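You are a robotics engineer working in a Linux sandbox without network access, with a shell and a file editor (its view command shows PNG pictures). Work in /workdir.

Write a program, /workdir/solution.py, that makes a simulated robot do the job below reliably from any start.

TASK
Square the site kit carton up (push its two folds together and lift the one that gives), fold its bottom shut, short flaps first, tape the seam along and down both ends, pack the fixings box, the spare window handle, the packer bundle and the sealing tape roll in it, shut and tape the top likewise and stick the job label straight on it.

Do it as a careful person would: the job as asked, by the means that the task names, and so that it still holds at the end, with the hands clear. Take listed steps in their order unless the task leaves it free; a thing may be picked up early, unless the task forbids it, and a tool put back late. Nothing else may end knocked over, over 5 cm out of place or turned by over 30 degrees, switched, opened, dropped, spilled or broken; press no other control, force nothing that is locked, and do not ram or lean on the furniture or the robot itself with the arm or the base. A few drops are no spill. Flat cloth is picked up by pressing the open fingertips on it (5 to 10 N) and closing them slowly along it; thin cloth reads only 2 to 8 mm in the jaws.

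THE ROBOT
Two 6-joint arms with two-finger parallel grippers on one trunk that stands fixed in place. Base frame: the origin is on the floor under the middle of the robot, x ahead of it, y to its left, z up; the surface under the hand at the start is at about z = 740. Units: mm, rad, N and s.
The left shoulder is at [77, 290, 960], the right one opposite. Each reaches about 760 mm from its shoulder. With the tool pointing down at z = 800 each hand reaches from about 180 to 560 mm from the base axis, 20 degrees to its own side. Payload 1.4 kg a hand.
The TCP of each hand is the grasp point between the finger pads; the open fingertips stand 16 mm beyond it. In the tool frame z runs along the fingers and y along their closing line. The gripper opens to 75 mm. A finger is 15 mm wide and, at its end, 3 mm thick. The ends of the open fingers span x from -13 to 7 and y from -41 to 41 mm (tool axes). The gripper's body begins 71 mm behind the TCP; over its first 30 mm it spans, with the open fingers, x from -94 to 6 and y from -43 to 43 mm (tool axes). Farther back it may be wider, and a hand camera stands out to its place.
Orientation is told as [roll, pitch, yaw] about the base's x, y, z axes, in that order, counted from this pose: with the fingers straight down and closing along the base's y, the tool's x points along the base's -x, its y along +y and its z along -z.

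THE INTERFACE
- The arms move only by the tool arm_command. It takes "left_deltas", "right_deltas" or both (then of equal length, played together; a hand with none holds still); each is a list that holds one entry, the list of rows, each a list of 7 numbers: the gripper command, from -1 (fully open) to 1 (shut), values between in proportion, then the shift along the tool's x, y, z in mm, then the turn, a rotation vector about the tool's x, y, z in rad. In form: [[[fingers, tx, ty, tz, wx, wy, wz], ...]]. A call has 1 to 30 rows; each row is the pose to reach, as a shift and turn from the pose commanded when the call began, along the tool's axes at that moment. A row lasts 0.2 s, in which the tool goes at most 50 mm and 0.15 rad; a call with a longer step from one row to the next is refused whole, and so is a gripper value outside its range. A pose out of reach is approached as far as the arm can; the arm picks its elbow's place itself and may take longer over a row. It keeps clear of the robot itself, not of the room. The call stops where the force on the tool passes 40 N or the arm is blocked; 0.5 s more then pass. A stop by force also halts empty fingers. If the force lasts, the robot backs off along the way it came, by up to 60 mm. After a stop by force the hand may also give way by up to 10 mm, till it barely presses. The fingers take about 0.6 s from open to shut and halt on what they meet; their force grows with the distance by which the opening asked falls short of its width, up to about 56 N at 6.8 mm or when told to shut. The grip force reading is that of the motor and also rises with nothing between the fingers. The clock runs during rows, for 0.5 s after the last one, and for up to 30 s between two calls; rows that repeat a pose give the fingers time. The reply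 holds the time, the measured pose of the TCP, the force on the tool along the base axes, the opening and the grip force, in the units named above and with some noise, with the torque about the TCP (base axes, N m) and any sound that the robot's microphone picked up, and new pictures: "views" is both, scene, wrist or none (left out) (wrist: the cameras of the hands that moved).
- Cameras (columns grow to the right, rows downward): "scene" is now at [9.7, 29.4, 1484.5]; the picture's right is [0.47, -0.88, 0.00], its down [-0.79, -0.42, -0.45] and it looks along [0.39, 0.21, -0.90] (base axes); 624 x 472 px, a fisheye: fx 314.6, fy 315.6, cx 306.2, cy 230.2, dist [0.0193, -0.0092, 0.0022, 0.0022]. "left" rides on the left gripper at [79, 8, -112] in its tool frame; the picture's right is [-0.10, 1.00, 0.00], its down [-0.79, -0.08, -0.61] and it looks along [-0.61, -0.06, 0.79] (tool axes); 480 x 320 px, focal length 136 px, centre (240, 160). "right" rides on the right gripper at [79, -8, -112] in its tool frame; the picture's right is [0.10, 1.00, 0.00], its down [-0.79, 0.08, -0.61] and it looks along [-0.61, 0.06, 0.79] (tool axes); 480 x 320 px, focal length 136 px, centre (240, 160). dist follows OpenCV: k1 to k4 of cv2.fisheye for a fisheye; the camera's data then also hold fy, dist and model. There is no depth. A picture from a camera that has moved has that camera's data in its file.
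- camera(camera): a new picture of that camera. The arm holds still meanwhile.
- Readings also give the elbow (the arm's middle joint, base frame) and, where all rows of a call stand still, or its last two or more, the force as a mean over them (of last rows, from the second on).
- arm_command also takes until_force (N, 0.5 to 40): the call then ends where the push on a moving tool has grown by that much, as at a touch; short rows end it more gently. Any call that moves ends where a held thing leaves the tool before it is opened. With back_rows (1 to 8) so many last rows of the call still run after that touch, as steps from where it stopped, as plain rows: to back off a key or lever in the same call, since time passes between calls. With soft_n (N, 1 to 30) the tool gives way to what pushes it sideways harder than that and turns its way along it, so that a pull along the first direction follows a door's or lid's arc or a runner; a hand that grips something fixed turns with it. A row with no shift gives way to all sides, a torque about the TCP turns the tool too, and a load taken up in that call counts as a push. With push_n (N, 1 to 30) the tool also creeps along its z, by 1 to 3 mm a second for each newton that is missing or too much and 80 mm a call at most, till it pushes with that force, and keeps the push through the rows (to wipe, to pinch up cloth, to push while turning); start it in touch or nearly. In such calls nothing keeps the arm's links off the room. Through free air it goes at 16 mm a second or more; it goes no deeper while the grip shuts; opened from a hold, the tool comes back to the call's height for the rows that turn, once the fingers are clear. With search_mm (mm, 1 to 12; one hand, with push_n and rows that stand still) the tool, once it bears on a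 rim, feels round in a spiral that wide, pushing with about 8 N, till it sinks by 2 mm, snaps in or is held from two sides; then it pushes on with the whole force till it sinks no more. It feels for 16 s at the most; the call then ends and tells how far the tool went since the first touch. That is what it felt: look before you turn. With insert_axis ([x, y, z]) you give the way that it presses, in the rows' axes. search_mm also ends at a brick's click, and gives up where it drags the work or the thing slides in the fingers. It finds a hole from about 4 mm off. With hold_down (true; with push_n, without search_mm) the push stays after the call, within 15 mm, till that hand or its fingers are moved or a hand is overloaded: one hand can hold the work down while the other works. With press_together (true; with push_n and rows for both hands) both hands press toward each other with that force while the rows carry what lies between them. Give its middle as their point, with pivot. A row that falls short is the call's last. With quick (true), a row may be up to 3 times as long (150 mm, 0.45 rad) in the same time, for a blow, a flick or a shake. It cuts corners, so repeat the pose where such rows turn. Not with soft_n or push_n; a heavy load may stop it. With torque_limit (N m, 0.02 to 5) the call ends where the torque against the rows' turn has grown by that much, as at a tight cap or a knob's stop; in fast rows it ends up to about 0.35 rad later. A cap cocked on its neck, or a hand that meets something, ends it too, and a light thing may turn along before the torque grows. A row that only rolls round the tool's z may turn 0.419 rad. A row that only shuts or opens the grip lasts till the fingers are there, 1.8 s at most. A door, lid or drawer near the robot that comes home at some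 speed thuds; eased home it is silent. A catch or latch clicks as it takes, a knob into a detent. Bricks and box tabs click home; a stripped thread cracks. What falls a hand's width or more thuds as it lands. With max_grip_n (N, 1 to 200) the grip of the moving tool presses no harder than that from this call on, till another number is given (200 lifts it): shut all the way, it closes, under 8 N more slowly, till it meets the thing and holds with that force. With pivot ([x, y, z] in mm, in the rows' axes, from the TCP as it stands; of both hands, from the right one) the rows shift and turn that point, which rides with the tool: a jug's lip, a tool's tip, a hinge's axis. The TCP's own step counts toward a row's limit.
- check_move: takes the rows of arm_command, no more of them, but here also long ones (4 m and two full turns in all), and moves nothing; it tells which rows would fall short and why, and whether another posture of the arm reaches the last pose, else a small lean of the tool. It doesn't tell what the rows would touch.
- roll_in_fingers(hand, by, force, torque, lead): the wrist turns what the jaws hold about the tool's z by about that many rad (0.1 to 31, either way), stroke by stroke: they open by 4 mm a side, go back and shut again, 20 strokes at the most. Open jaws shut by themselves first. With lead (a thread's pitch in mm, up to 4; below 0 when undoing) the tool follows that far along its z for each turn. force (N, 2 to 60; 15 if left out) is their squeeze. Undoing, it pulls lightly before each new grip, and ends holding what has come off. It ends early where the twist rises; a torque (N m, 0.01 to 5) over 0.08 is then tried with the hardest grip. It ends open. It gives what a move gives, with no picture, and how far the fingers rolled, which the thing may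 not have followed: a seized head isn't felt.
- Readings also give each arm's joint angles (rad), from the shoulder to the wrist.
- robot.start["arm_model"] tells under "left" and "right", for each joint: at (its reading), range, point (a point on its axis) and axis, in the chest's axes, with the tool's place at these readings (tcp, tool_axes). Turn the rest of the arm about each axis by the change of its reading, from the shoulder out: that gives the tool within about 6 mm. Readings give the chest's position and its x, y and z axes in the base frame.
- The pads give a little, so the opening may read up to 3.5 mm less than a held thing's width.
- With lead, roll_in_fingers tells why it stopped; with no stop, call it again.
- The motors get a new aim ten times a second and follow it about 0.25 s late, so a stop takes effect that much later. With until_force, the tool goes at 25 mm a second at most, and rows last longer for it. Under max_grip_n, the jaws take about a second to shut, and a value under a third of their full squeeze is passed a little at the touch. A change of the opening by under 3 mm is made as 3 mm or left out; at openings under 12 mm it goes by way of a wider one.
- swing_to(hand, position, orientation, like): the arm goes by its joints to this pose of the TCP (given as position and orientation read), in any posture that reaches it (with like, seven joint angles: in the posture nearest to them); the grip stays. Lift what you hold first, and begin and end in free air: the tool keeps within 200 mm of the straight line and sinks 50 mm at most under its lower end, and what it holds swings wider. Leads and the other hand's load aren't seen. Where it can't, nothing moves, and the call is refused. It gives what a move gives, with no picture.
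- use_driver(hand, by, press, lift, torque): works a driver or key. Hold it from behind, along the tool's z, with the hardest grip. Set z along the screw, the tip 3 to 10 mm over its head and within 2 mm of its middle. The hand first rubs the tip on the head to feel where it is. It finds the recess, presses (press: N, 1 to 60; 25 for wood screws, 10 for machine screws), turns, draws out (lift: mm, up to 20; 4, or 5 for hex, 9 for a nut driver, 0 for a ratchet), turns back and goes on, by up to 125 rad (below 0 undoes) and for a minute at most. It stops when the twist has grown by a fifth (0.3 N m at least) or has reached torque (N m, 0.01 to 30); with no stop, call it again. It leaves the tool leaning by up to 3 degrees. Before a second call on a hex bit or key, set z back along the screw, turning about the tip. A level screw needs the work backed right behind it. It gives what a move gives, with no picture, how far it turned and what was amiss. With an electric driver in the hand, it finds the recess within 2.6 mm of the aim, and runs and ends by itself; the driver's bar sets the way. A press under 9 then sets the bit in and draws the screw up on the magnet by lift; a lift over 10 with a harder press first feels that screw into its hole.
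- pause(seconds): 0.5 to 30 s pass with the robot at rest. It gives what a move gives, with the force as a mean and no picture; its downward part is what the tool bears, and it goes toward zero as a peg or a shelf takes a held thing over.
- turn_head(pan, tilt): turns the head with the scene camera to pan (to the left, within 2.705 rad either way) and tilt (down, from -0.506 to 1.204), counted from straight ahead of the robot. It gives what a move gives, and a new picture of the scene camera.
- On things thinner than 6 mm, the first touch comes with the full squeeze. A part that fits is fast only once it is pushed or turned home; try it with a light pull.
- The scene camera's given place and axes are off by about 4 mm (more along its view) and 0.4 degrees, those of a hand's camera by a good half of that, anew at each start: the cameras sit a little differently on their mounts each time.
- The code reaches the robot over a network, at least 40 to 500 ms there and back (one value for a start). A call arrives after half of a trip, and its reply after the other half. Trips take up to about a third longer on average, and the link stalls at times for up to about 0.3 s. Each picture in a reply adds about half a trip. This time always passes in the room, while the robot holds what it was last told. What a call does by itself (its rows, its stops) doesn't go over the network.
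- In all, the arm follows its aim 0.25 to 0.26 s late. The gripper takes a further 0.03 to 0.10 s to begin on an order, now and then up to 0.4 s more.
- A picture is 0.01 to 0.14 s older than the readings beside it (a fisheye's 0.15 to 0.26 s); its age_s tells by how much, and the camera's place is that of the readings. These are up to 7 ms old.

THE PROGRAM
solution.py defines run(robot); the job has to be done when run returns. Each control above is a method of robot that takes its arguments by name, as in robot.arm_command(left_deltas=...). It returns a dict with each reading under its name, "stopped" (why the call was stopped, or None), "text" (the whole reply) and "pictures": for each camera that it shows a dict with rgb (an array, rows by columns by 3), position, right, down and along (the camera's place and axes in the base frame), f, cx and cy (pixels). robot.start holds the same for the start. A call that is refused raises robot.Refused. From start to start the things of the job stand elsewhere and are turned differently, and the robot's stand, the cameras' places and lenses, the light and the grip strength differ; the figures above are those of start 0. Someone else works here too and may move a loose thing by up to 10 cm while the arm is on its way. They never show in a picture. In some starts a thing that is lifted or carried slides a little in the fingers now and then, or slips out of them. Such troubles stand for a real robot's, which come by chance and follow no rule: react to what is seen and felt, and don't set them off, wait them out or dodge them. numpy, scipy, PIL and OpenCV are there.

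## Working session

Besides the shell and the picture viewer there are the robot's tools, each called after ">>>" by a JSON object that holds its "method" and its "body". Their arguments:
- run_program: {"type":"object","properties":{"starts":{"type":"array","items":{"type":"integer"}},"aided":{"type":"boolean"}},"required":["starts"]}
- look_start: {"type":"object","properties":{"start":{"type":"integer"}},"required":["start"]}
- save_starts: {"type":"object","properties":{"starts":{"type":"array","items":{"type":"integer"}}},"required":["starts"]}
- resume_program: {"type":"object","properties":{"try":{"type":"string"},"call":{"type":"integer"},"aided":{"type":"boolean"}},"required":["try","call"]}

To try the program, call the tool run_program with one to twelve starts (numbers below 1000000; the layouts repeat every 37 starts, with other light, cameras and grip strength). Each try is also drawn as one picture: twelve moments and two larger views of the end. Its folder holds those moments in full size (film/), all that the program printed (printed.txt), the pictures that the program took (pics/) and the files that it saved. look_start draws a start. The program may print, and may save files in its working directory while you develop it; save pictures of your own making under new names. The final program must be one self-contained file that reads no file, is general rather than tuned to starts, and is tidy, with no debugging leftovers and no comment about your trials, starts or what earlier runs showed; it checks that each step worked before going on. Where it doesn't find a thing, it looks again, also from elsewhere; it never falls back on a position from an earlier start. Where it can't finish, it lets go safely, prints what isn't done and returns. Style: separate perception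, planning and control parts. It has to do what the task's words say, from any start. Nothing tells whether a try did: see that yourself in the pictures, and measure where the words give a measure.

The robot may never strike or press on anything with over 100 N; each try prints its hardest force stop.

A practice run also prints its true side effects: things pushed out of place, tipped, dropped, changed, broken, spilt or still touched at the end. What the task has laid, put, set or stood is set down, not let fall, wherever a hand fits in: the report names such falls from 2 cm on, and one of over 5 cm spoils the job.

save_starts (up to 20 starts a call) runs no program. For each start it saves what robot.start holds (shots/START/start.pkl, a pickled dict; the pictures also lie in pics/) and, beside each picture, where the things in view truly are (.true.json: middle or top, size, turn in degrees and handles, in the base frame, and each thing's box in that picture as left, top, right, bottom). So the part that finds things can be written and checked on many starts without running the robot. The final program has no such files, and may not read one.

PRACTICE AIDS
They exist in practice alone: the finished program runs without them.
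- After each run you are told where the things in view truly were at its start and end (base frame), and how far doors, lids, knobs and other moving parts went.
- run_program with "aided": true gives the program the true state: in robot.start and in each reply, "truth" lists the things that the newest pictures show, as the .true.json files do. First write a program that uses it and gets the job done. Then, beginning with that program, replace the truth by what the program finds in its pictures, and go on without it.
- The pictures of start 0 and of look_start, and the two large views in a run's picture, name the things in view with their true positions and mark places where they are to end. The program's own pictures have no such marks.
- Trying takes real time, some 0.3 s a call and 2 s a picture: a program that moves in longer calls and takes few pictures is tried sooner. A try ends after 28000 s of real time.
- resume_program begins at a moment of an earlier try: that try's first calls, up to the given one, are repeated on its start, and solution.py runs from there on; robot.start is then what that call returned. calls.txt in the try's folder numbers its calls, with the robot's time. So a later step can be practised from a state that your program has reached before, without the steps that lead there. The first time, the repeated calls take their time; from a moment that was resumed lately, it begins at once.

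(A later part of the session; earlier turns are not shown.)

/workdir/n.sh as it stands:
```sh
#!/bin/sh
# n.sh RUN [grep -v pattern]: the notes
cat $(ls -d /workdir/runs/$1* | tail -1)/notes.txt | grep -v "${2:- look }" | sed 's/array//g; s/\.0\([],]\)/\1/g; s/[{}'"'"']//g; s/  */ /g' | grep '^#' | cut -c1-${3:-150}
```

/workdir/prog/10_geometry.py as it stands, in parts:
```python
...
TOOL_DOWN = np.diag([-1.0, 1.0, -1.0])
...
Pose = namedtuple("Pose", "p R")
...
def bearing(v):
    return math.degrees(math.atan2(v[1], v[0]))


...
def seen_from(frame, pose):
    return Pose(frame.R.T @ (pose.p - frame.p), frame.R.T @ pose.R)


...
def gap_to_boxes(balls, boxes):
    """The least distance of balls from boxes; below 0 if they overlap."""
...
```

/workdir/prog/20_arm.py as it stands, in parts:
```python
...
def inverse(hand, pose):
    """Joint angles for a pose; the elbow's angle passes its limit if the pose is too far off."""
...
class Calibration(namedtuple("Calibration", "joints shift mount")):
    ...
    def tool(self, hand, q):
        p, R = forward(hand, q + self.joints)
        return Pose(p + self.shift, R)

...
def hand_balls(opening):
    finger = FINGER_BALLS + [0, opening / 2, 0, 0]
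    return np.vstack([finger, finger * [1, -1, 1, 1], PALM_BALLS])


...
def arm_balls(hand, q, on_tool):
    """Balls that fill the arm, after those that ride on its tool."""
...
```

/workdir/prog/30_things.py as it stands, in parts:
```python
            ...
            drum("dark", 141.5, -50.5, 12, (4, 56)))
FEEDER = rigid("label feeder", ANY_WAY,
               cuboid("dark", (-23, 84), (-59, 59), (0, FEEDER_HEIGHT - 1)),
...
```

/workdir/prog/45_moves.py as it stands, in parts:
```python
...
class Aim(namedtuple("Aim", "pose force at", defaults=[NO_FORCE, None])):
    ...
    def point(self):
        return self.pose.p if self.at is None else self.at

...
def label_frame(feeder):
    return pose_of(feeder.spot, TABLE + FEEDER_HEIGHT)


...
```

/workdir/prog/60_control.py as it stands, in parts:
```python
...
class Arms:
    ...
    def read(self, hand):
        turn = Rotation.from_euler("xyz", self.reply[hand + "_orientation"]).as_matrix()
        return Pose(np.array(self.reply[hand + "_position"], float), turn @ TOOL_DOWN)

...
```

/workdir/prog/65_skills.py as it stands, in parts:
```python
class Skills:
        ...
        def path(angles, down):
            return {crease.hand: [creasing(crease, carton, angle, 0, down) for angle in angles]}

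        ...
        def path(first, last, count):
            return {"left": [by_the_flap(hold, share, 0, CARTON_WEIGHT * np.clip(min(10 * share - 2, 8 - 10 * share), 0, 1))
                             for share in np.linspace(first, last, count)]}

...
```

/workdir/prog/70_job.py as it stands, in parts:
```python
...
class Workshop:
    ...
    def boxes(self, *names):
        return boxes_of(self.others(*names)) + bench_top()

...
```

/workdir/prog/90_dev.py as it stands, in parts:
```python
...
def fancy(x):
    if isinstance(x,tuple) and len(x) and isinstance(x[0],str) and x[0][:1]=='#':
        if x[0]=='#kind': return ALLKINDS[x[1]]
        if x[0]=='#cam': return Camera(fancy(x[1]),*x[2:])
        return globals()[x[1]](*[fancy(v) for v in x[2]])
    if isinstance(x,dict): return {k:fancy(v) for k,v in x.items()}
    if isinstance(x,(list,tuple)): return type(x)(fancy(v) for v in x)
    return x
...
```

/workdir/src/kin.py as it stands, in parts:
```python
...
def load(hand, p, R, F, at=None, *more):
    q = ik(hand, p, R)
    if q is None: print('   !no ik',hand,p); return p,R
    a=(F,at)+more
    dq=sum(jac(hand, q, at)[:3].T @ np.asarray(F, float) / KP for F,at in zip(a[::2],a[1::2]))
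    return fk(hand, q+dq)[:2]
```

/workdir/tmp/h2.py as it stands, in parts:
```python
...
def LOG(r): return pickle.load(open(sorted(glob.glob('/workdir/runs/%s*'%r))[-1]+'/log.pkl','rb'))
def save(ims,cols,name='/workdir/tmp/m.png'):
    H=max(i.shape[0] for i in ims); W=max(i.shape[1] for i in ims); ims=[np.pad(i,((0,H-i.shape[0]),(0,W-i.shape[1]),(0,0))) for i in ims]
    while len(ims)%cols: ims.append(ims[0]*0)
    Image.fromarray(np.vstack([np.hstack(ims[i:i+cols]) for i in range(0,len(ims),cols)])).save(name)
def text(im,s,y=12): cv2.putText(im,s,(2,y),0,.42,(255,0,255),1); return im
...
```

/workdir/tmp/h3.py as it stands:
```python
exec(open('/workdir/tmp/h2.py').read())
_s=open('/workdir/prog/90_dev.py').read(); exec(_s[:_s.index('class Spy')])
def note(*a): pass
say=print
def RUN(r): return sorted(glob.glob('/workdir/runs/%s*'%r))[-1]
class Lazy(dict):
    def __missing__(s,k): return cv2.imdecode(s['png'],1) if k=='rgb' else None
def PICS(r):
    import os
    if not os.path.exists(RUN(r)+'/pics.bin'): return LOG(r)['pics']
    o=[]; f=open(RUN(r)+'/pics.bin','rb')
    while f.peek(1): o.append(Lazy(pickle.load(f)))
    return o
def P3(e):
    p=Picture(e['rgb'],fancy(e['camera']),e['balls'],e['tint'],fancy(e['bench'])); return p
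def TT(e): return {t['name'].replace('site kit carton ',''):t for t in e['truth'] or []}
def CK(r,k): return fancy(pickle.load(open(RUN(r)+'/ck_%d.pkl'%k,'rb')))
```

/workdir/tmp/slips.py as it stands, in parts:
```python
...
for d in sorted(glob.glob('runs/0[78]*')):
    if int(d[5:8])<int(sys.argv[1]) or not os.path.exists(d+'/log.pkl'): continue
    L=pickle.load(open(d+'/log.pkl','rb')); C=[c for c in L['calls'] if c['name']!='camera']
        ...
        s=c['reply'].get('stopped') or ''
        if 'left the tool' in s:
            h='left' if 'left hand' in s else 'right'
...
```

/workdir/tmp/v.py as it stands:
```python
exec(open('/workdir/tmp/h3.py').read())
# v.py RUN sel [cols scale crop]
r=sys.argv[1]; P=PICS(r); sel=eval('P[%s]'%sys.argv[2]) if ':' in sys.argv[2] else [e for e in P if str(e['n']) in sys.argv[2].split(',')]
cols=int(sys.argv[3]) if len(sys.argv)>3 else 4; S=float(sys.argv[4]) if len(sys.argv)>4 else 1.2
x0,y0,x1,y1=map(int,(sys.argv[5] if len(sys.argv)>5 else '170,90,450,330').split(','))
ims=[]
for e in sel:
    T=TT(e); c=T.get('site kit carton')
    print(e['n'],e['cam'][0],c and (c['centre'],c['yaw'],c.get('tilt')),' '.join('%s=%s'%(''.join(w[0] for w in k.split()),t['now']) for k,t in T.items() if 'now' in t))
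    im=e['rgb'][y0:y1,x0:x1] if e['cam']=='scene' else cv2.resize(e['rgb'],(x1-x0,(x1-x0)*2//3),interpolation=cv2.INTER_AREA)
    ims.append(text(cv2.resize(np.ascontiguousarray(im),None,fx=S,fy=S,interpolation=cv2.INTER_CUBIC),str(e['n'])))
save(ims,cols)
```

View /workdir/tmp/m.png

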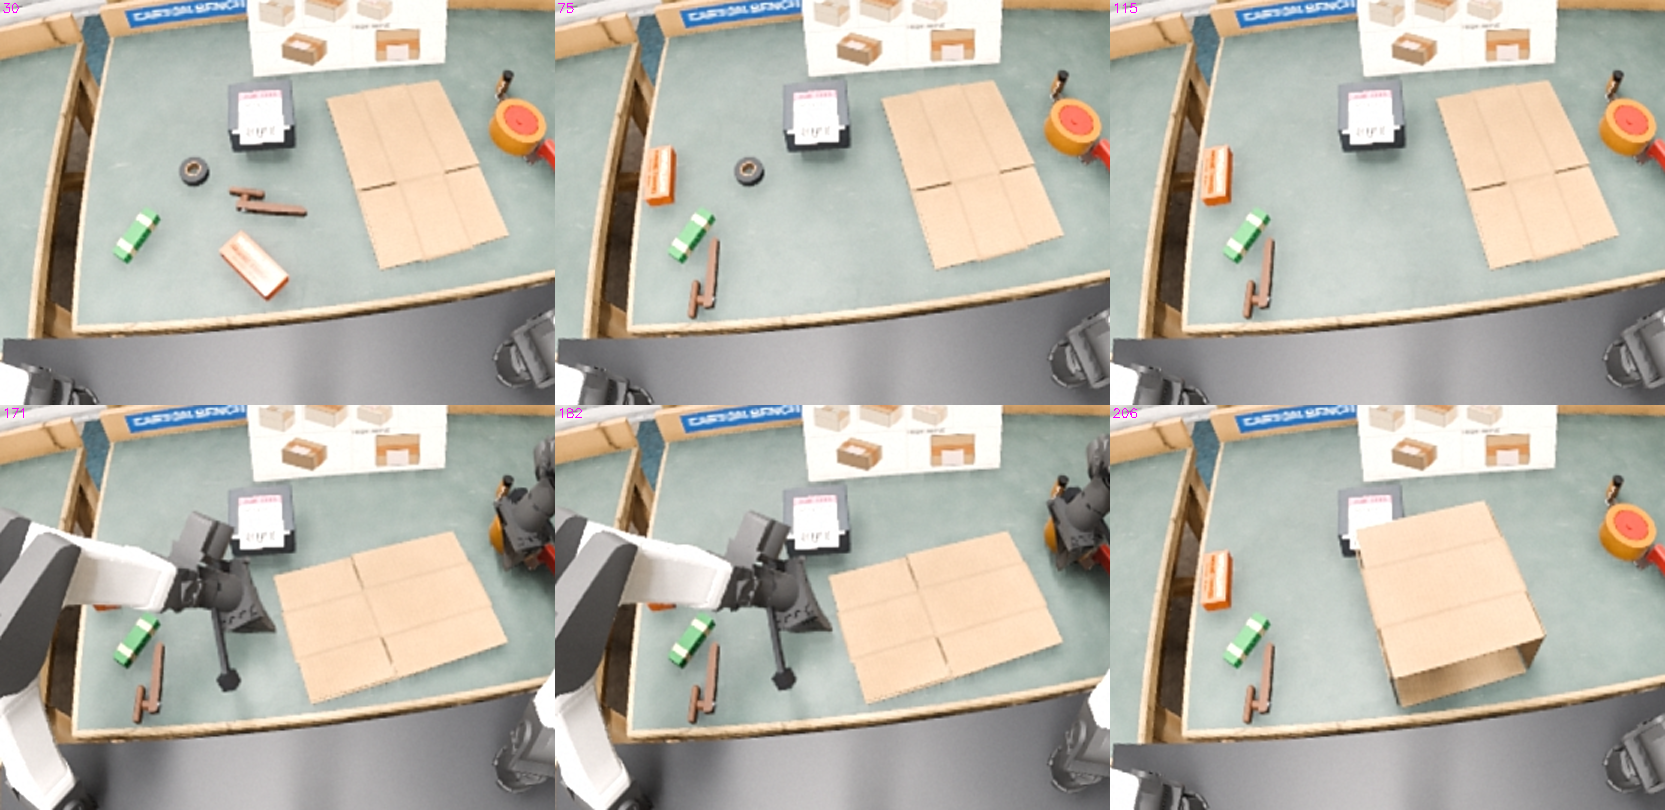

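```bash
cd /workdir && cat > tmp/cam.py <<'E'
exec(open('/workdir/tmp/h3.py').read())
# cam.py RUN ck from to hand : pose of the hand and its gaps from the things
r=sys.argv[1]; ck=CK(r,int(sys.argv[2])); h=sys.argv[5]; cal=ck['A']['calibration'][h]
T=ck['job']['things']
for e in LOG(r)['calls']:
    if int(sys.argv[3])<=e['n']<=int(sys.argv[4]) and e['name']!='camera':
        R=Rotation.from_euler('xyz',e['reply'][h+'_orientation']).as_matrix()@TOOL_DOWN
        q=inverse(h,Pose(np.array(e['reply'][h+'_position'],float),R)); p=cal.tool(h,q)
        B=arm_balls(h,inverse(h,p),hand_balls(e['reply'][h+'_opening']))
        g={n[:4]:min((round(gap_to_boxes(b[None],t.boxes())),k) for k,b in enumerate(B)) for n,t in T.items()}
        print(e['n'],'tcp',p.p.round(),'z',p.R[:,2].round(2),'cam',point(p,90,0,-120).round(),'F',np.round(e['reply'][h+'_force']),{k:v for k,v in g.items() if v[0]<15},'q',q.round(2) if len(sys.argv)>6 else '')
E
python3 tmp/cam.py 081_start327 1 84 97 left; python3 tmp/cam.py 081_start327 1 172 173 left q;  python3 - <<'E'
exec(open('/workdir/tmp/h3.py').read())
for c in LOG('081_start327')['calls']:
    if c['n'] in (170,172,173,183,184,195,196): print(c['n'],np.round(fancy(c['told'])['left'].p),np.round(c['reply']['left_position']),np.round(c['reply']['left_torque'],2),c['reply']['clock'])
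E
grep -n -A3 "^17[23] " runs/081_start327/calls.txt | head -5
```

```text
84 tcp [487. 148. 761.] z [ 0. -0. -1.] cam [396. 148. 881.] F [ 0. -1.  1.] {'labe': (13, 17)} q 
85 tcp [486. 148. 757.] z [ 0. -0. -1.] cam [395. 148. 877.] F [ 0. -0.  1.] {} q 
86 tcp [485. 148. 758.] z [ 0. -0. -1.] cam [395. 149. 878.] F [ 3. -1. -1.] {} q 
87 tcp [481. 149. 798.] z [-0. -0. -1.] cam [392. 150. 919.] F [ 0. -0. -0.] {} q 
88 tcp [508. 334. 817.] z [ 0.  0. -1.] cam [416. 330. 936.] F [-1. -0.  0.] {} q 
89 tcp [508. 334. 817.] z [ 0.  0. -1.] cam [416. 330. 936.] F [ 0. -0.  1.] {} q 
90 tcp [506. 335. 809.] z [ 0.  0. -1.] cam [415. 331. 928.] F [ 1. -1.  0.] {} q 
91 tcp [506. 336. 809.] z [ 0.  0. -1.] cam [415. 331. 927.] F [0. 0. 1.] {} q 
92 tcp [507. 336. 788.] z [ 0.  0. -1.] cam [415. 332. 906.] F [3. 1. 0.] {'seal': (12, 0)} q 
93 tcp [507. 336. 787.] z [ 0.  0. -1.] cam [415. 332. 906.] F [ 1. -0.  4.] {'seal': (12, 0)} q 
94 tcp [507. 336. 786.] z [ 0.  0. -1.] cam [414. 332. 903.] F [-2. -0. 10.] {'seal': (10, 0)} q 
95 tcp [507. 336. 786.] z [ 0.  0. -1.] cam [413. 332. 902.] F [ 3. -0. 13.] {'seal': (10, 0)} q 
96 tcp [507. 336. 785.] z [ 0.  0. -1.] cam [412. 332. 901.] F [ 3.  0. 15.] {'seal': (9, 0)} q 
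97 tcp [494. 335. 796.] z [-0. -0. -1.] cam [407. 331. 918.] F [ 0. -0. -1.] {} q 
172 tcp [331.  22. 755.] z [ 0.2 -0.5 -0.8] cam [223.  70. 847.] F [-3.  5.  8.] {} q [ 0.6  0.6  2.2 -0.1  1.2  0.8]
173 tcp [334.  10. 758.] z [ 0.1 -0.5 -0.8] cam [227.  59. 851.] F [-1. -1.  0.] {} q [ 0.6  0.6  2.1 -0.1  1.2  0.8]
170 [337.  11. 802.] [340.  14. 806.] [ 0. -0. -0.] 406.1
172 [337.  11. 802.] [332.  18. 754.] [ 0.1 -0.   0. ] 408.6
173 [331.  16. 742.] [335.   7. 757.] [-0.1 -0.   0. ] 410.8
183 [337.  11. 802.] [332.  18. 754.] [ 0.1 -0.  -0. ] 435.1
184 [331.  17. 742.] [337.   2. 755.] [ 0. -0.  0.] 437.7
195 [338.  11. 802.] [332.  16. 754.] [ 0.1  0.1 -0.1] 463.2
196 [331.  17. 742.] [340. -17. 755.] [ 0. -0. -0.] 466.2
172:172 408.6 s arm_command
173:173 410.8 s arm_command
174-174 411.6 s arm_command
175-175 412.5 s swing_to
176-176 418.5 s arm_command
```

```bash
cd /workdir && cat > tmp/stops.py <<'E'
exec(open('/workdir/tmp/h3.py').read())
import os,collections
K=collections.defaultdict(list)
for d in sorted(glob.glob('runs/[01]*')):
    if int(d[5:8])<int(sys.argv[1]) or not os.path.exists(d+'/log.pkl'): continue
    L=pickle.load(open(d+'/log.pkl','rb'))
    for c in L['calls']:
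        s=c['reply'].get('stopped') or ''
        if s and 'left the tool' not in s:
            K[(s.split('(')[1][0],s.split(': ')[1][:22],tuple([x.split(':')[0] for x in c['stack'] if x.split(':')[0] not in ('call','play','move','follow','settle')][:3]))].append('%s#%d'%(d[5:].replace('_start','/'),c['n']))
for k,v in K.items(): print(k,*v)
E
python3 tmp/stops.py 77;  ./n.sh 081_start308 'follow\|find\|tape \|bend\|spread' 120 | awk -F'[# ]' '$2>=170' | sed 's/\[(leaf.*(cart/(cart/' | head -40
```

```text
('r', 'the force on the tool ', ('travel', 'rest', 'look')) 077/193#222
('l', 'the arm was blocked; t', ('drag', 'move_thing', 'square')) 077/218#160
('r', 'the force on the tool ', ('through', 'open_up', 'square')) 080/227#179
('l', 'the arm was blocked (h', ('lower', 'set_down', 'pack')) 081/304#621
('l', 'the force on the tool ', ('fo', 'bend_flaps', 'bend')) 081/306#630 081/306#652
('l', 'the force on the tool ', ('fingers', 'grip', 'take')) 081/310#41
('l', 'the force on the tool ', ('push_folds_together', 'open_up', 'square')) 081/327#173 081/327#184
#170 folds left: ([-106.8, -2.7, 0.1]), right: ([258. , -0.8, 0.7])
#172 span 362.06
#173 span 311.45
#173 span 311.45
#182 look (cart, [439, -170, -81]), (tape, [470, -646, 14]), (labe, [625, -14, 1]), (fixi, [328
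#182 == 2 square the carton up cpu 1.64 clock 405.60
#183 look (cart, [439, -170, -81]), (tape, [470, -646, 14]), (labe, [625, -14, 1]), (fixi, [328
#184 look (cart, [439, -170, -81]), (tape, [470, -646, 14]), (labe, [625, -14, 1]), (fixi, [328
#184 shift 2.28 [405 -20 -90] (52, 24)
#188 confirm carton [ 1.5 0.3 -0. ] [93.8] 0.95 121
#195 pinch 33.60
#195 TROUBLE the flap is not in the jaws
#202 look (cart, [325, -42, -85]), (tape, [470, -646, 14]), (labe, [625, -15, 2]), (fixi, [328,
#208 confirm carton [-5.1 0.9 -3.7] [92.5] 0.79 67
#220 look (cart, [319, -90, -88]), (tape, [470, -646, 14]), (labe, [625, -15, 2]), (fixi, [328,
#225 confirm carton [ 2. -3.4 -2.5] [95.8] 0.91 65
#237 look (cart, [317, -92, -87]), (tape, [470, -646, 14]), (labe, [625, -15, 2]), (fixi, [328,
#242 confirm carton [ 3.5 -1.8 -2.9] [99.3] 0.89 63
#254 look (cart, [314, -94, -85]), (tape, [470, -646, 14]), (labe, [625, -15, 2]), (fixi, [328,
#259 confirm carton [ 5.6 0.5 -4.8] [102.4] 0.83 60
#271 look (cart, [313, -100, -84]), (tape, [470, -646, 14]), (labe, [625, -15, 2]), (fixi, [328
#276 confirm carton [ 6.8 1.1 -5.2] [117.9] 0.88 65
#276 TROUBLE the carton has been moved
#282 look (cart, [313, -100, -84]), (tape, [470, -646, 14]), (labe, [625, -15, 2]), (fixi, [328
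#287 confirm carton [ 6.6 1.4 -5.1] [119.1] 0.91 65
#287 TROUBLE the carton has been moved
#293 look (cart, [313, -100, -84]), (tape, [470, -646, 14]), (labe, [625, -15, 2]), (fixi, [328
#298 confirm carton [ 6.6 1.4 -5.1] [118.] 0.85 65
#298 TROUBLE the carton has been moved
#298 FAILED in 3 turn its bottom up Trouble(the carton has been moved)
#298 Traceback (most recent call last):
```

```bash
cd /workdir && sed -n '/^def fit_outlines/,/^def fit_bench/p' prog/40_camera.py; grep -n "^def \|^class " prog/40_camera.py | awk '{printf "%s ", $0}'
```

```text
def fit_outlines(views, guess, spread, reaches):
    """Adjusts values, which are known to about `spread`, until outlines lie on their edges.

    Each view is a picture, a function from the values to its camera and the solids, and the
    other solids about. The support is the share of outline points that end up on an edge,
    of those where an edge can be expected to show.
    """
    guess, spread = np.array(guess, float), np.array(spread, float)
    values = guess.copy()
    for reach in reaches:
        slopes, misses, clear, counts = [], [], [], []
        for picture, scene, others in views:
            camera, solids = scene(values)
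            picture.camera = camera
            outline = Outline(picture, solids, others)
            if not len(outline.solid):
                continue
            normals, edges, found = find_edges(picture, outline, solids, camera, reach)
            counts.append(picture.against_bench(outline.places(solids)))
            offsets = []
            for change in (0, *np.diag(spread / 100)):
                camera, solids = scene(values + change)
                offsets.append(((camera.project(outline.places(solids)) - edges) * normals).sum(1))
            slopes.append((np.array(offsets[1:]) - offsets[0]).T * 100)
            misses.append(offsets[0])
            clear.append(found)
        if not misses:
            return Fit(guess, 0.0, 0)
        slopes, misses, clear = np.vstack(slopes), np.hstack(misses), np.hstack(clear)
        step = np.zeros(len(values))
        for scale in np.geomspace(reach, max(reach / 5, 0.8), 5):
            weights = clear / (1 + ((misses + slopes @ step) / scale) ** 2) ** 2 / (4 + scale ** 2)
            step = np.linalg.solve((slopes.T * weights) @ slopes + np.eye(len(step)),
                                   (guess - values) / spread - (slopes.T * weights) @ misses)
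        values, misses = values + step * spread, misses + slopes @ step
    met = clear & (np.abs(misses) < 1.6)
    count = np.sum(met | np.hstack(counts))
    return Fit(values, met.sum() / max(count, 0.65 * len(met)), count)


def solids_of(things):
    return [solid for thing in things for solid in thing.solids()]


def refine(pictures, thing, others, shift=12.0, turn=8.0):
    """The thing where the pictures show it, from a fair guess, and how well it fits there."""
    def changed(values):
        return Thing(thing.kind, Spot(*values[:3]), tuple(values[3:]))

    def scene(camera):
        return lambda values: (camera, changed(values).solids())

    fold = 2.5 if thing.kind is not LYING else 0.1 if thing.angles[0] < 5 else 8.0
    fit = fit_outlines([(p, scene(p.camera), solids_of(others)) for p in pictures],
                       [*thing.spot, *thing.angles],
                       [shift, shift, 1e-3 if thing.kind.yaws == ROUND else turn] + [fold] * len(thing.angles),
                       (9, 6, 4, 3, 3) if pictures[0].camera.distortion else (15, 9, 6, 4, 3))
    return changed(fit.values), fit


CELL = 4.0


def cast(solids, eye, z, origin, size):
    """Masks, by colour, of the shadows that solids throw from the eye onto a level grid."""
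    masks = {}
    for colour, points in solids:
        shadow = eye[:2] + (points[:, :2] - eye[:2]) * (z - eye[2]) / (points[:, 2:] - eye[2])
        hull = cv2.convexHull(np.round((shadow - origin)[:, ::-1] * 16 / CELL).astype(np.int32))
        for mask in masks.values():
            cv2.fillConvexPoly(mask, hull, 0.0, shift=4)
        cv2.fillConvexPoly(masks.setdefault(colour, np.zeros(size, np.float32)), hull, 1.0, shift=4)
    return masks


def search(picture, thing, others, radius, yaws):
    """The likeliest place of a thing within a radius: its colours, with the bench around them."""
    eye = picture.camera.pose.p
    points = np.vstack([solid.points for solid in thing.solids()])
    z, here = points[:, 2].mean(), np.array(thing.spot[:2])
    half = int((1.25 * np.linalg.norm(points[:, :2] - here, axis=1).max() + 30) / CELL)
    steps = np.arange(-half - int(radius / CELL), half + int(radius / CELL) + 1) * CELL
    grid = level_grid(here[0] + steps, here[1] + steps, z)
    taken = sum(cast(solids_of(others), eye, z, grid[0, 0, :2], grid.shape[:2]).values(),
                np.zeros(grid.shape[:2], np.float32))
    known = picture.shows(grid) & (cv2.dilate(taken, np.ones((3, 3))) == 0)
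    pixels = picture.camera.project(grid)

    def seen(colour, otherwise):
        match = np.clip(sample(picture.colours[colour], pixels), 0, 1)
        return np.where(known, match, otherwise).astype(np.float32)

    inside = {colour: seen(colour, 0.25) for colour, _ in thing.solids()}
    around = seen("bench", 0.6)
    off_bench = overhang(picture.bench, grid[half:-half, half:-half]) > 0
    best = (-1.0, None)
    for yaw in yaws:
        turned = thing.moved(thing.spot._replace(yaw=yaw))
        masks = cast(turned.solids(), eye, z, here - half * CELL, (2 * half + 1,) * 2)
        whole = sum(masks.values())
        ring = cv2.dilate(whole, np.ones((7, 7))) - cv2.dilate(whole, np.ones((3, 3)))
        score = cv2.matchTemplate(around, ring / ring.sum(), cv2.TM_CCORR)
        for colour, mask in masks.items():
            score += 1.5 * cv2.matchTemplate(inside[colour], mask / whole.sum(), cv2.TM_CCORR)
        score[off_bench] = 0
        cell = np.array(np.unravel_index(score.argmax(), score.shape))
        if score.max() > best[0]:
            best = score.max(), Spot(*(here + (cell - int(radius / CELL)) * CELL), yaw)
    return thing.moved(best[1]), best[0] / 2.5


def fit_bench(picture):
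5:class Camera: 33:def ramp(value, low, high): 37:def least(*values): 41:def sample(image, pixels): 47:def level_grid(xs, ys, z): 52:class Picture: 109:class Outline: 155:def outward(edges): 159:def within(polygon, points, margin): 164:def find_edges(picture, outline, solids, camera, reach): 190:def fit_outlines(views, guess, spread, reaches): 230:def solids_of(things): 234:def refine(pictures, thing, others, shift=12.0, turn=8.0): 253:def cast(solids, eye, z, origin, size): 265:def search(picture, thing, others, radius, yaws): 301:def fit_bench(picture): 322:def fit_hand(hand, sightings, things): 341:def slots_favour(picture, flat): 353:def turned_round(lying): 358:def fits(fit): 362:def has_moved(picture, thing, others): 374:def cover(picture, thing): 384:def lid_evidence(picture, thing): 394:def find(picture, guesses, others, radius, any_way=False): 411:def tape_share(picture, carton): 422:def find_label(picture, frame): 
```

```bash
cd /workdir && ./n.sh 081_start308 'xxx' 160 | awk -F'[# ]' '$2>=196 && $2<=222' | grep 'find' | grep -i 'cart' ; python3 tmp/v.py 081_start308 184,202,220,254 4 1.5 130,130,400,400
```

```text
#202 find carton 0 [407.4 -29.6 -86.6] [0. 0.4 0. 0. ] 1.00 0.05 180 0
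#202 find carton 0 [ 439.1 -170.4 -80.7] [93.9] 1.00 0.00 160 0
#202 find carton 130 [305.3 -42. -85.3] [ 0. 1.5 -0.1 -0.2] 0.7755724 0.54 136 0
#202 find carton 130 [325.3 -42. -85.4] [93.9] 0.7850733 0.96 130 0
#220 find carton 0 [ 400. -200. -80.] [93.9] 1.00 0.00 144 0
#220 find carton 0 [320.2 -44.9 -89.7] [94.4] 1.00 0.58 148 0
#220 find carton 130 [318. -75.7 -88. ] [90.5] 0.7508857 0.72 133 0
#220 find carton 130 [318.9 -89.5 -88.1] [95.6] 0.7792236 0.74 140 0
184 s None 
202 s None 
220 s None 
254 s None 
```

View /workdir/tmp/m.png

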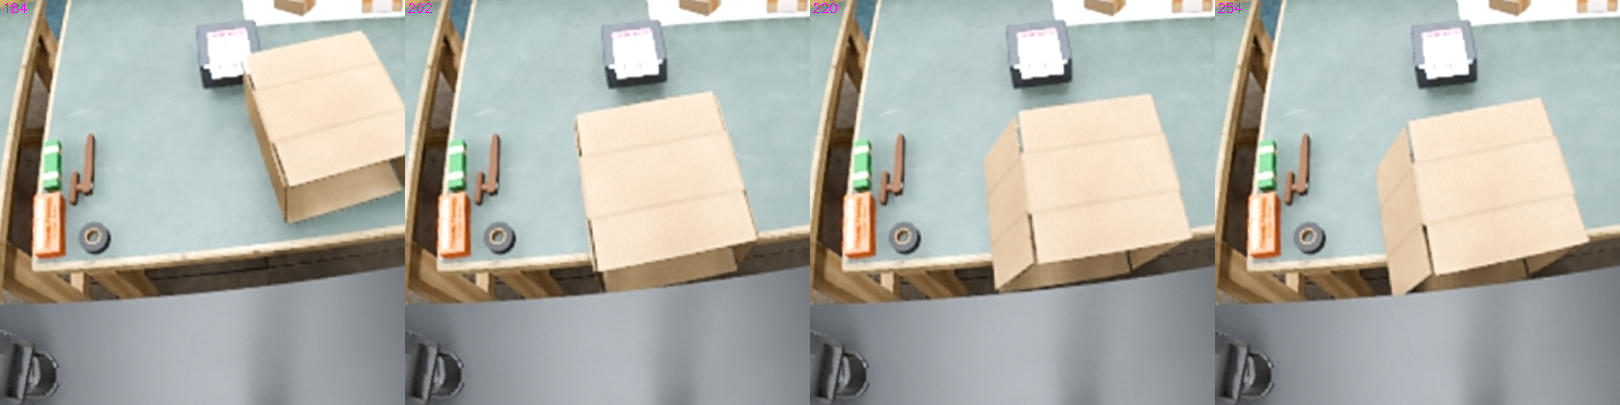

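```bash
cd /workdir && sed -n '/^def slots_favour/,$p' prog/40_camera.py; cat tmp/ed.py; grep -h "find carton" runs/08[01]*/notes.txt | awk '{print $4, $(NF-2)}' | awk '{k=$1" "int($2*10); c[k]++} END{for(k in c) print k,c[k]}' | sort -n -k1 -k2 | awk '{printf "%s; ", $0}'
```

```text
def slots_favour(picture, flat):
    """How much darker the flat carton is where its slots should be than where they would be
    if it lay the other way round."""
    def darkest(x):
        places = np.array([[point(flat.frame, x + dx, side * y, 8) for dx in range(-12, 13, 2)]
                           for side in (-1, 1) for y in range(55, 116, 4)])
        light = sample(picture.light, picture.camera.project(places))[picture.shows(places).all(1)]
        return np.mean(np.median(light, axis=1) - light.min(axis=1)) if len(light) else 0.0

    return darkest(WIDTH - LENGTH / 2) - darkest(LENGTH / 2)


def turned_round(lying):
    """The lying carton with its ends swapped. If it is flat, its other half lies underneath."""
    return lying.moved(Spot(*point(lying.frame, WIDTH * is_flat(lying), 0, 0)[:2], wrap(lying.spot.yaw + 180)))


def fits(fit):
    return fit.points >= 12 and fit.support >= 0.5


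def has_moved(picture, thing, others):
    """Whether the picture suits some other place clearly better. Arms may hide much of the thing."""
    found, fit = refine([picture], thing, others)
    note('confirm',thing.kind.name,np.array(found.spot)-thing.spot,np.array(found.angles),fit.support,fit.points)
    if fit.support > 0.65 and fit.points > 25:
        return not near(found.spot, thing.spot, 11, 5)
    here, elsewhere = (search(picture, thing, others, radius, thing.spot.yaw + np.arange(-turn, turn + 1, 8))[1]
                       for radius, turn in ((8, 0), (110, 32)))
    note('scores',here,elsewhere)
    return elsewhere > here + 0.07


def cover(picture, thing):
    """How much more of the area within a thing's outline has its colours than has not."""
    steps, z = np.arange(-100, 100) * CELL, TABLE + 100
    grid = level_grid(thing.spot.x + steps, thing.spot.y + steps, z)
    masks = cast(thing.solids(), picture.camera.pose.p, z, grid[0, 0, :2], grid.shape[:2])
    known, pixels = picture.shows(grid), picture.camera.project(grid)
    return sum(np.sum(mask * known * (2 * np.clip(sample(picture.colours[colour], pixels), 0, 1) - 1))
               for colour, mask in masks.items())


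def lid_evidence(picture, thing):
    """For a carton whose top should be one flat face: 1 if no part of that is dark, else -1."""
    if thing.kind is not ON_END and not (thing.angles[2:] and min(thing.angles) > 80):
        return 0
    walls = thing.boxes()[0]
    shares = level_grid(np.linspace(-0.85, 0.85, 15), np.linspace(-0.8, 0.8, 11), 1.0).reshape(-1, 3)
    red = sample(picture.rgb, picture.camera.project(walls.centre + shares * walls.half @ walls.axes.T))[:, 0]
    return 1 if np.percentile(red, 8) > 0.8 * np.median(red) else -1


def find(picture, guesses, others, radius, any_way=False):
    """The guess that the picture bears out best, moved by up to a radius, and its support."""
    found = [Choice(0.0, None)]
    for thing in guesses:
        yaws = thing.kind.yaws if any_way else thing.spot.yaw + np.arange(-40, 41, 8)
        score = 1.0
        for reach in (radius, 40) if radius > 200 else (radius,) if radius else ():
            thing, score = search(picture, thing, others, reach, yaws)
        thing, fit = refine([picture], thing, others)
        note('find',thing.kind.name,radius,np.array(thing.spot),np.array(thing.angles),score,fit.support,fit.points,lid_evidence(picture,thing))
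        if fits(fit) and score > 0.45:
            found.append(Choice(fit.support + 0.12 * lid_evidence(picture, thing), thing))
    enough = max(choice.merit for choice in found) - 0.15
    return max((choice for choice in found if choice.merit >= enough),
               key=lambda choice: cover(picture, choice.option) if choice.option else 0)


def tape_share(picture, carton):
    """The share of the seam, and of the strip down the near end, that has the tape's deeper orange."""
    def share(places):
        rows = np.array([[point(rim(carton), x, y, z) for y in (-10, 10, -48, 48)] for x, z in places])
        rgb = sample(picture.rgb / picture.tint, picture.camera.project(rows))
        paleness = rgb[..., 2] / (rgb[..., 0] + 1e-3)
        return np.mean(paleness[:, :2].max(1) < 0.92 * paleness[:, 2:].mean(1))

    return share((x, CARD) for x in range(-100, 101, 10)), share((-TO_END, z) for z in range(-26, -13, 3))


def find_label(picture, frame):
    """Where a label lies that should lie in a level frame, and how well it fits there."""
    height = frame.p[2] - TABLE
    kind = rigid("label", EITHER_END, cuboid("white", (-LABEL_LENGTH / 2, LABEL_LENGTH / 2),
                                             (-LABEL_WIDTH / 2, LABEL_WIDTH / 2), (height, height + 0.5)))
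    return refine([picture], Thing(kind, spot_of(frame)), [], 15.0, 12.0)


def sub(f,a,b,c=1):
    import glob
    f=glob.glob('/workdir/prog/%s*'%f)[0]; s=open(f).read(); assert a in s,(f,a); assert c!=1 or s.count(a)==1,('many',a); open(f,'w').write(s.replace(a,b))
def cut(f,a,b,new=''):
    import glob
    f=glob.glob('/workdir/prog/%s*'%f)[0]; s=open(f).read(); i=s.index(a); j=s.index(b,i+1) if b else len(s); open(f,'w').write(s[:i]+new+s[j:])
0 0 48; 0 1 44; 0 2 20; 0 3 22; 0 4 16; 0 5 18; 0 6 32; 0 7 74; 0 8 194; 0 9 522; 0 10 63; 50 5 4; 50 6 4; 50 7 4; 50 8 4; 130 0 15; 130 1 16; 130 2 7; 130 3 37; 130 4 13; 130 5 23; 130 6 29; 130 7 35; 130 8 8; 130 9 23; 660 2 1; 660 3 1; 660 4 1; 660 5 4; 660 6 2; 660 7 1; 660 8 1; 660 9 19; 660 10 5; 
```

```bash
cd /workdir && for r in runs/07[4-9]* runs/08*; do if grep -q "^#[0-9]* label " $r/notes.txt 2>/dev/null; then echo -n "${r:5} "; grep "^#[0-9]* label \|confirm label" $r/notes.txt | cut -d' ' -f2- | sed 's/label feeder//; s/  */ /g' | awk '{printf "%s | ", $0}'; echo; fi; done; python3 - <<'E'
exec(open('/workdir/tmp/h3.py').read())
for d in sorted(glob.glob('runs/0[78]*/ck_16.pkl')):
    j=CK(d.split('/')[1],16)['job']; p=j['pinch']; print(d[5:17],p.hand,p.turn,p.roll,p.place.p[1],round(bearing(p.place.R[:,0])),np.round(j['things']['label feeder'].spot),np.round(j['things']['carton'].spot))
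print([(e['n'],e['cam'][0]) for e in PICS('081_start325')][-12:])
E
```

```text
077_start185 confirm left [-6.3 1.1 0.6] [] 0.64 75 | label [ 7.2 -4.5 -2.4] 0.91 57 | label [ 7.2 -4.5 -2.2] 0.89 57 | 
077_start211 confirm left [-2.4 0.2 0.3] [] 0.60 137 | label [-4.8 0.4 -1.5] 0.98 57 | label [-4.9 0.4 -1.6] 0.98 57 | 
081_start299 confirm left [-6.4 -0.5 0.1] 1.00 85 | label [ 2.5 -2.1 3.1] 0.84 58 | label [ 1.9 -2.1 3.4] 0.84 58 | 
081_start300 confirm left [-6.1 -3.4 0. ] 1.00 74 | label [ 5.4 -0.9 -2.4] 0.95 56 | label [ 5.5 -0.9 -2.6] 0.95 56 | 
081_start302 confirm left [-1.3 -2.3 -0.5] 0.97 67 | label [ 2.3 1.2 -1.4] 0.82 57 | label [ 2.2 1.4 -1.5] 0.86 57 | 
081_start318 confirm right [ -4.4 -17.9 -0.7] 0.61 60 | confirm [-0.1 -0.1 0.1] [] 0.98 94 | label [-0.3 4.5 0.9] 0.98 55 | label [-0.4 4.6 0.9] 0.98 55 | 
081_start325 confirm left [11.2 3. 1.8] 0.89 47 | label [-6.3 5.9 -7.3] 0.88 56 | label [-6.3 5.9 -7.4] 0.88 56 | Traceback (most recent call last):
  File "<stdin>", line 3, in <module>
KeyError: 'pinch'
```

```bash
cd /workdir && python3 - <<'E'
exec(open('/workdir/tmp/h3.py').read())
for d in sorted(glob.glob('runs/0[78]*/ck_16.pkl'))[1:]:
    j=CK(d.split('/')[1],16)['job']; p=j['pinch']; print(d[5:17],p.hand,p.turn,p.roll,p.place.p[1],round(bearing(p.place.R[:,0])),np.round(j['things']['label feeder'].spot),np.round(j['things']['carton'].spot))
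P=PICS('081_start325')[-9:]
print([(e['n'],e['cam'][0]) for e in P])
ims=[]
for e in P:
    if e['cam']=='scene': ims.append(text(cv2.resize(e['rgb'][90:330,130:450],None,fx=1.5,fy=1.5,interpolation=cv2.INTER_CUBIC),str(e['n'])))
    else: ims.append(text(np.pad(e['rgb'],((20,20),(0,0),(0,0))),str(e['n'])))
save(ims[1:7],3)
E
./n.sh 081_start325 'find' 150 | grep -v ' look ' | awk '/== 15/{p=1} p' | head -14
```

```text
#948 == 15 put the tape gun back cpu 0.63 clock 2277.60
#955 confirm label feeder left [11.2 3. 1.8] 0.89 47
#962 follow left: [-13, 6, -80]
#965 feeder 0.21 47
#965 == 16 take the label cpu 0.83 clock 2318.30
#966 confirm carton [0.1 0.3 0.2] [90. 90. 89.8 89.6] 0.85 172
#979 follow right: [2, -2, 9]
#980 follow right: [-5, -9, 2]
#982 follow left: [2, 1, -5]
#983 follow right: [3, -1, -3]
#983 == 17 lay it on the carton cpu 0.25 clock 2361.80
#988 label [-6.3 5.9 -7.3] 0.88 56
#991 follow right: [3, -2, 9]
#992 follow right: [-6, -10, 2]Traceback (most recent call last):
  File "<stdin>", line 3, in <module>
KeyError: 'pinch'
```

View /workdir/tmp/m.png

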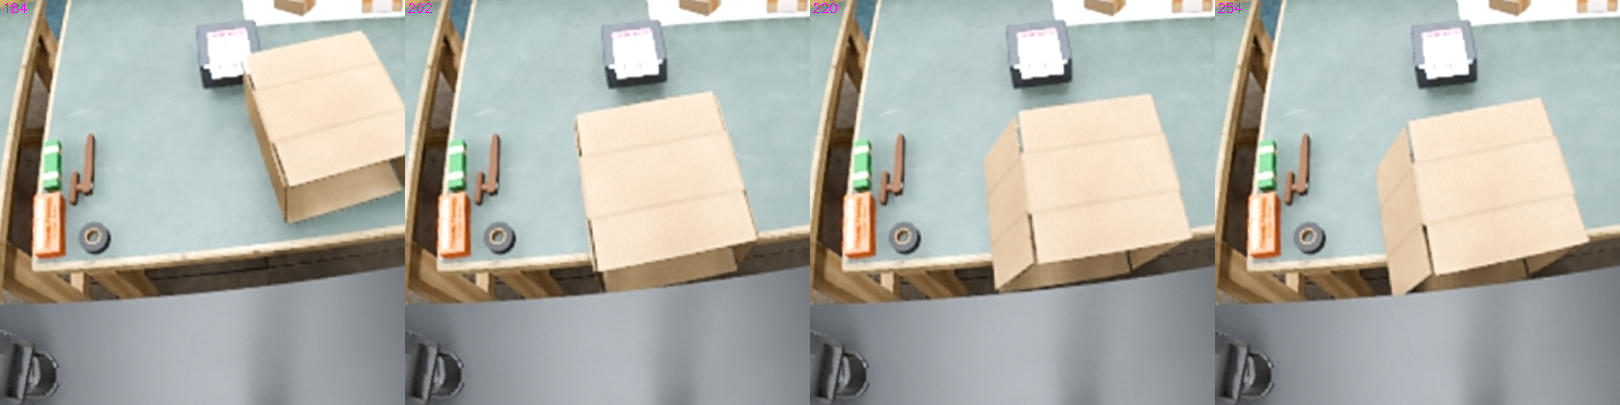

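```bash
cd /workdir && python3 - <<'E'
exec(open('/workdir/tmp/h3.py').read())
for d in sorted(glob.glob('runs/0[78]*/ck_16.pkl')):
    j=CK(d.split('/')[1],16)['job']; p=j.get('pinch')
    if p: print(d[5:17],p.hand,p.turn,p.roll,p.place.p[1],round(bearing(p.place.R[:,0])),np.round(j['things']['label feeder'].spot),np.round(j['things']['carton'].spot))
P=PICS('081_start325')[-9:]
print([(e['n'],e['cam'][0]) for e in P])
ims=[]
for e in P:
    if e['cam']=='scene': ims.append(text(cv2.resize(e['rgb'][90:330,130:450],None,fx=1.5,fy=1.5,interpolation=cv2.INTER_CUBIC),str(e['n'])))
    else: ims.append(text(np.pad(e['rgb'],((20,20),(0,0),(0,0))),str(e['n'])))
save(ims[1:7],3)
for c in LOG('081_start325')['calls']:
    if 955<c['n']<984 and c['name']!='camera': print(c['n'],np.round(c['reply']['left_position']),np.round(c['reply']['left_force']),c['reply']['left_opening'],c['reply'].get('heard') or '',end='; ')
E
```

```text
077_start185 left -45 -1 33.0 0 [605. 114. -27.] [431. -37. -18.]
077_start211 left -30 1 33.0 0 [588.  51.  19.] [ 395. -133.  -24.]
081_start299 left 15 1 33.0 0 [711. 193. -10.] [416.   2. -18.]
081_start300 left -30 -1 33.0 0 [600. 117. -24.] [448. -37. -22.]
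081_start302 left -60 -1 33.0 0 [595. 174.  22.] [434. -38. -17.]
081_start318 right 60 1 33.0 0 [681. -48.   9.] [459. -38.  -7.]
081_start325 left -30 -1 33.0 0 [595. -62.  19.] [421. 159. -17.]
[(949, 's'), (950, 's'), (955, 'l'), (965, 's'), (966, 's'), (987, 's'), (988, 's'), (1014, 's'), (1015, 's')]
956 [521. -68. 823.] [-2.  2.  2.] 32.0 ; 957 [522. -68. 821.] [-2.  1.  2.] 32.0 ; 958 [522. -68. 818.] [-2.  2.  1.] 32.0 ; 959 [557. -73. 816.] [-1.  0.  2.] 32.0 ; 960 [557. -72. 812.] [-2.  1.  1.] 32.0 ; 961 [557. -73. 816.] [-3.  2.  1.] 3.2 ; 962 [550. -64. 829.] [  5.  -4. -12.] 5.8 ; 963 [ 411.  246. 1034.] [0. 0. 2.] 0.4 ; 964 [399. 219. 924.] [-1.  2.  1.] 0.4 ; 967 [399. 219. 924.] [0. 0. 1.] 0.4 ; 968 [399. 218. 922.] [-1.  0.  2.] 0.4 ; 969 [393. 216. 875.] [-1.  1.  1.] 0.4 ; 970 [396. 217. 878.] [-0. -0. -1.] 0.4 ; 971 [395. 218. 875.] [-0. -1. -2.] 0.4 ; 972 [395. 218. 876.] [-1. -0.  0.] 0.4 ; 973 [391. 219. 858.] [-1. -0. -0.] 0.4 ; 974 [391. 219. 854.] [-1. -0.  0.] 0.4 ; 975 [391. 219. 854.] [-2.  1.  0.] 0.4 ; 976 [391. 219. 854.] [-0. -0.  1.] 0.4 ; 977 [391. 219. 854.] [-1. -0. -0.] 0.4 ; 978 [391. 219. 854.] [-1.  0.  0.] 0.4 ; 979 [391. 219. 854.] [-0. -0.  0.] 0.4 ; 980 [392. 219. 854.] [-0.  1.  1.] 0.4 ; 981 [392. 219. 855.] [1. 0. 1.] 8.6 ; 982 [357. 257. 873.] [ 2. -0. -2.] 8.6 ; 983 [357. 257. 873.] [ 1.  0. -1.] 8.6 ; 
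```

View /workdir/tmp/m.png

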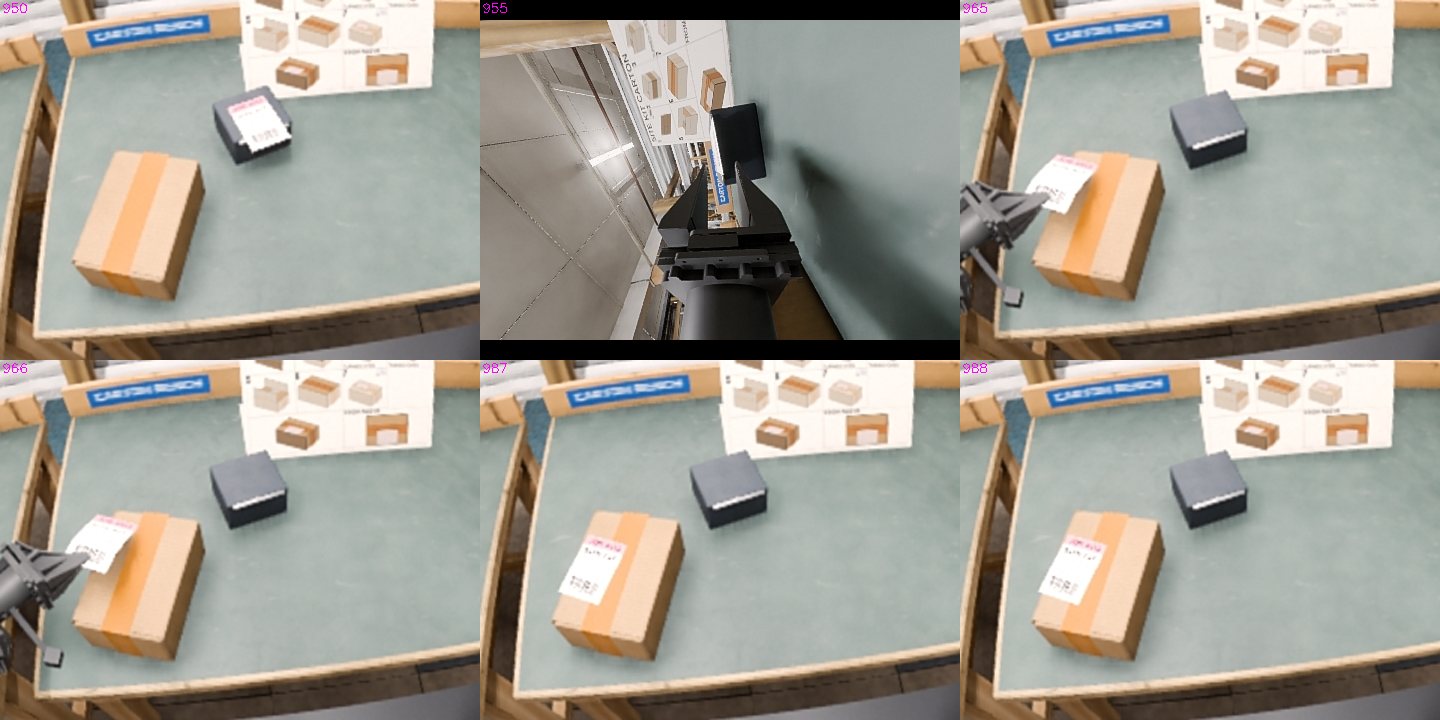

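```bash
cd /workdir; cat start0/pics/000_scene.true.json 2>/dev/null | head -c 600; python3 - <<'E'
exec(open('/workdir/tmp/h3.py').read())
for r in ('077_start185','077_start211','081_start299','081_start300','081_start302','081_start318','081_start325'):
    j=CK(r,16); f=j['job']['things']['label feeder']; p=j['job']['pinch']; cal=j['A']['calibration'][p.hand]
    C=[c for c in LOG(r)['calls'] if c['name']!='camera']
    for k,c in enumerate(C):
        if 'peel_label' in ' '.join(c['stack']) and c['stack'][1].startswith('fingers'):
            h=p.hand; R=Rotation.from_euler('xyz',c['reply'][h+'_orientation']).as_matrix()@TOOL_DOWN
            P=seen_from(label_frame(f),cal.tool(h,inverse(h,Pose(np.array(c['reply'][h+'_position'],float),R))))
            print(r,p.turn,p.roll,'tcp',P.p.round(1),'corners',point(P,-13,0,16).round(),point(P,7,0,16).round(),'op',c['reply'][h+'_opening'],C[k+1]['reply'][h+'_opening'],np.round(C[k+1]['reply'][h+'_force']))
E
```

```text
077_start185 -45 -1 tcp [-63.   12.7   4. ] corners [-43.  11.   2.] [-57.  -3.   1.] op 0.3 0.3 [ 2.  0. -2.]
077_start211 -30 1 tcp [-58.3  11.8   4.4] corners [-51.  -7.   3.] [-41.  10.   2.] op 0.3 0.3 [ 2. -2. -3.]
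081_start299 15 1 tcp [-62.5  -7.6   3.8] corners [-44. -16.   1.] [-49.   3.   1.] op 0.1 0.1 [ 2. -1. -2.]
081_start300 -30 -1 tcp [-60.5   5.9   5.5] corners [-40.   9.   3.] [-50.  -8.   3.] op 0.3 0.3 [ 2. -1. -2.]
081_start302 -60 -1 tcp [-57.4  16.9   5.8] corners [-38.   9.   4.] [-56.  -0.   3.] op 0.4 0.4 [ 1.  1. -2.]
081_start318 60 1 tcp [-55.9 -18.7   2.8] corners [-37. -11.   1.] [-54.  -2.   0.] op 0.3 0.3 [ 2. -0. -1.]
081_start325 -30 -1 tcp [-45.    7.8   4.5] corners [-25.  12.   2.] [-34.  -6.   2.] op 3.2 5.8 [  5.  -4. -12.]
```

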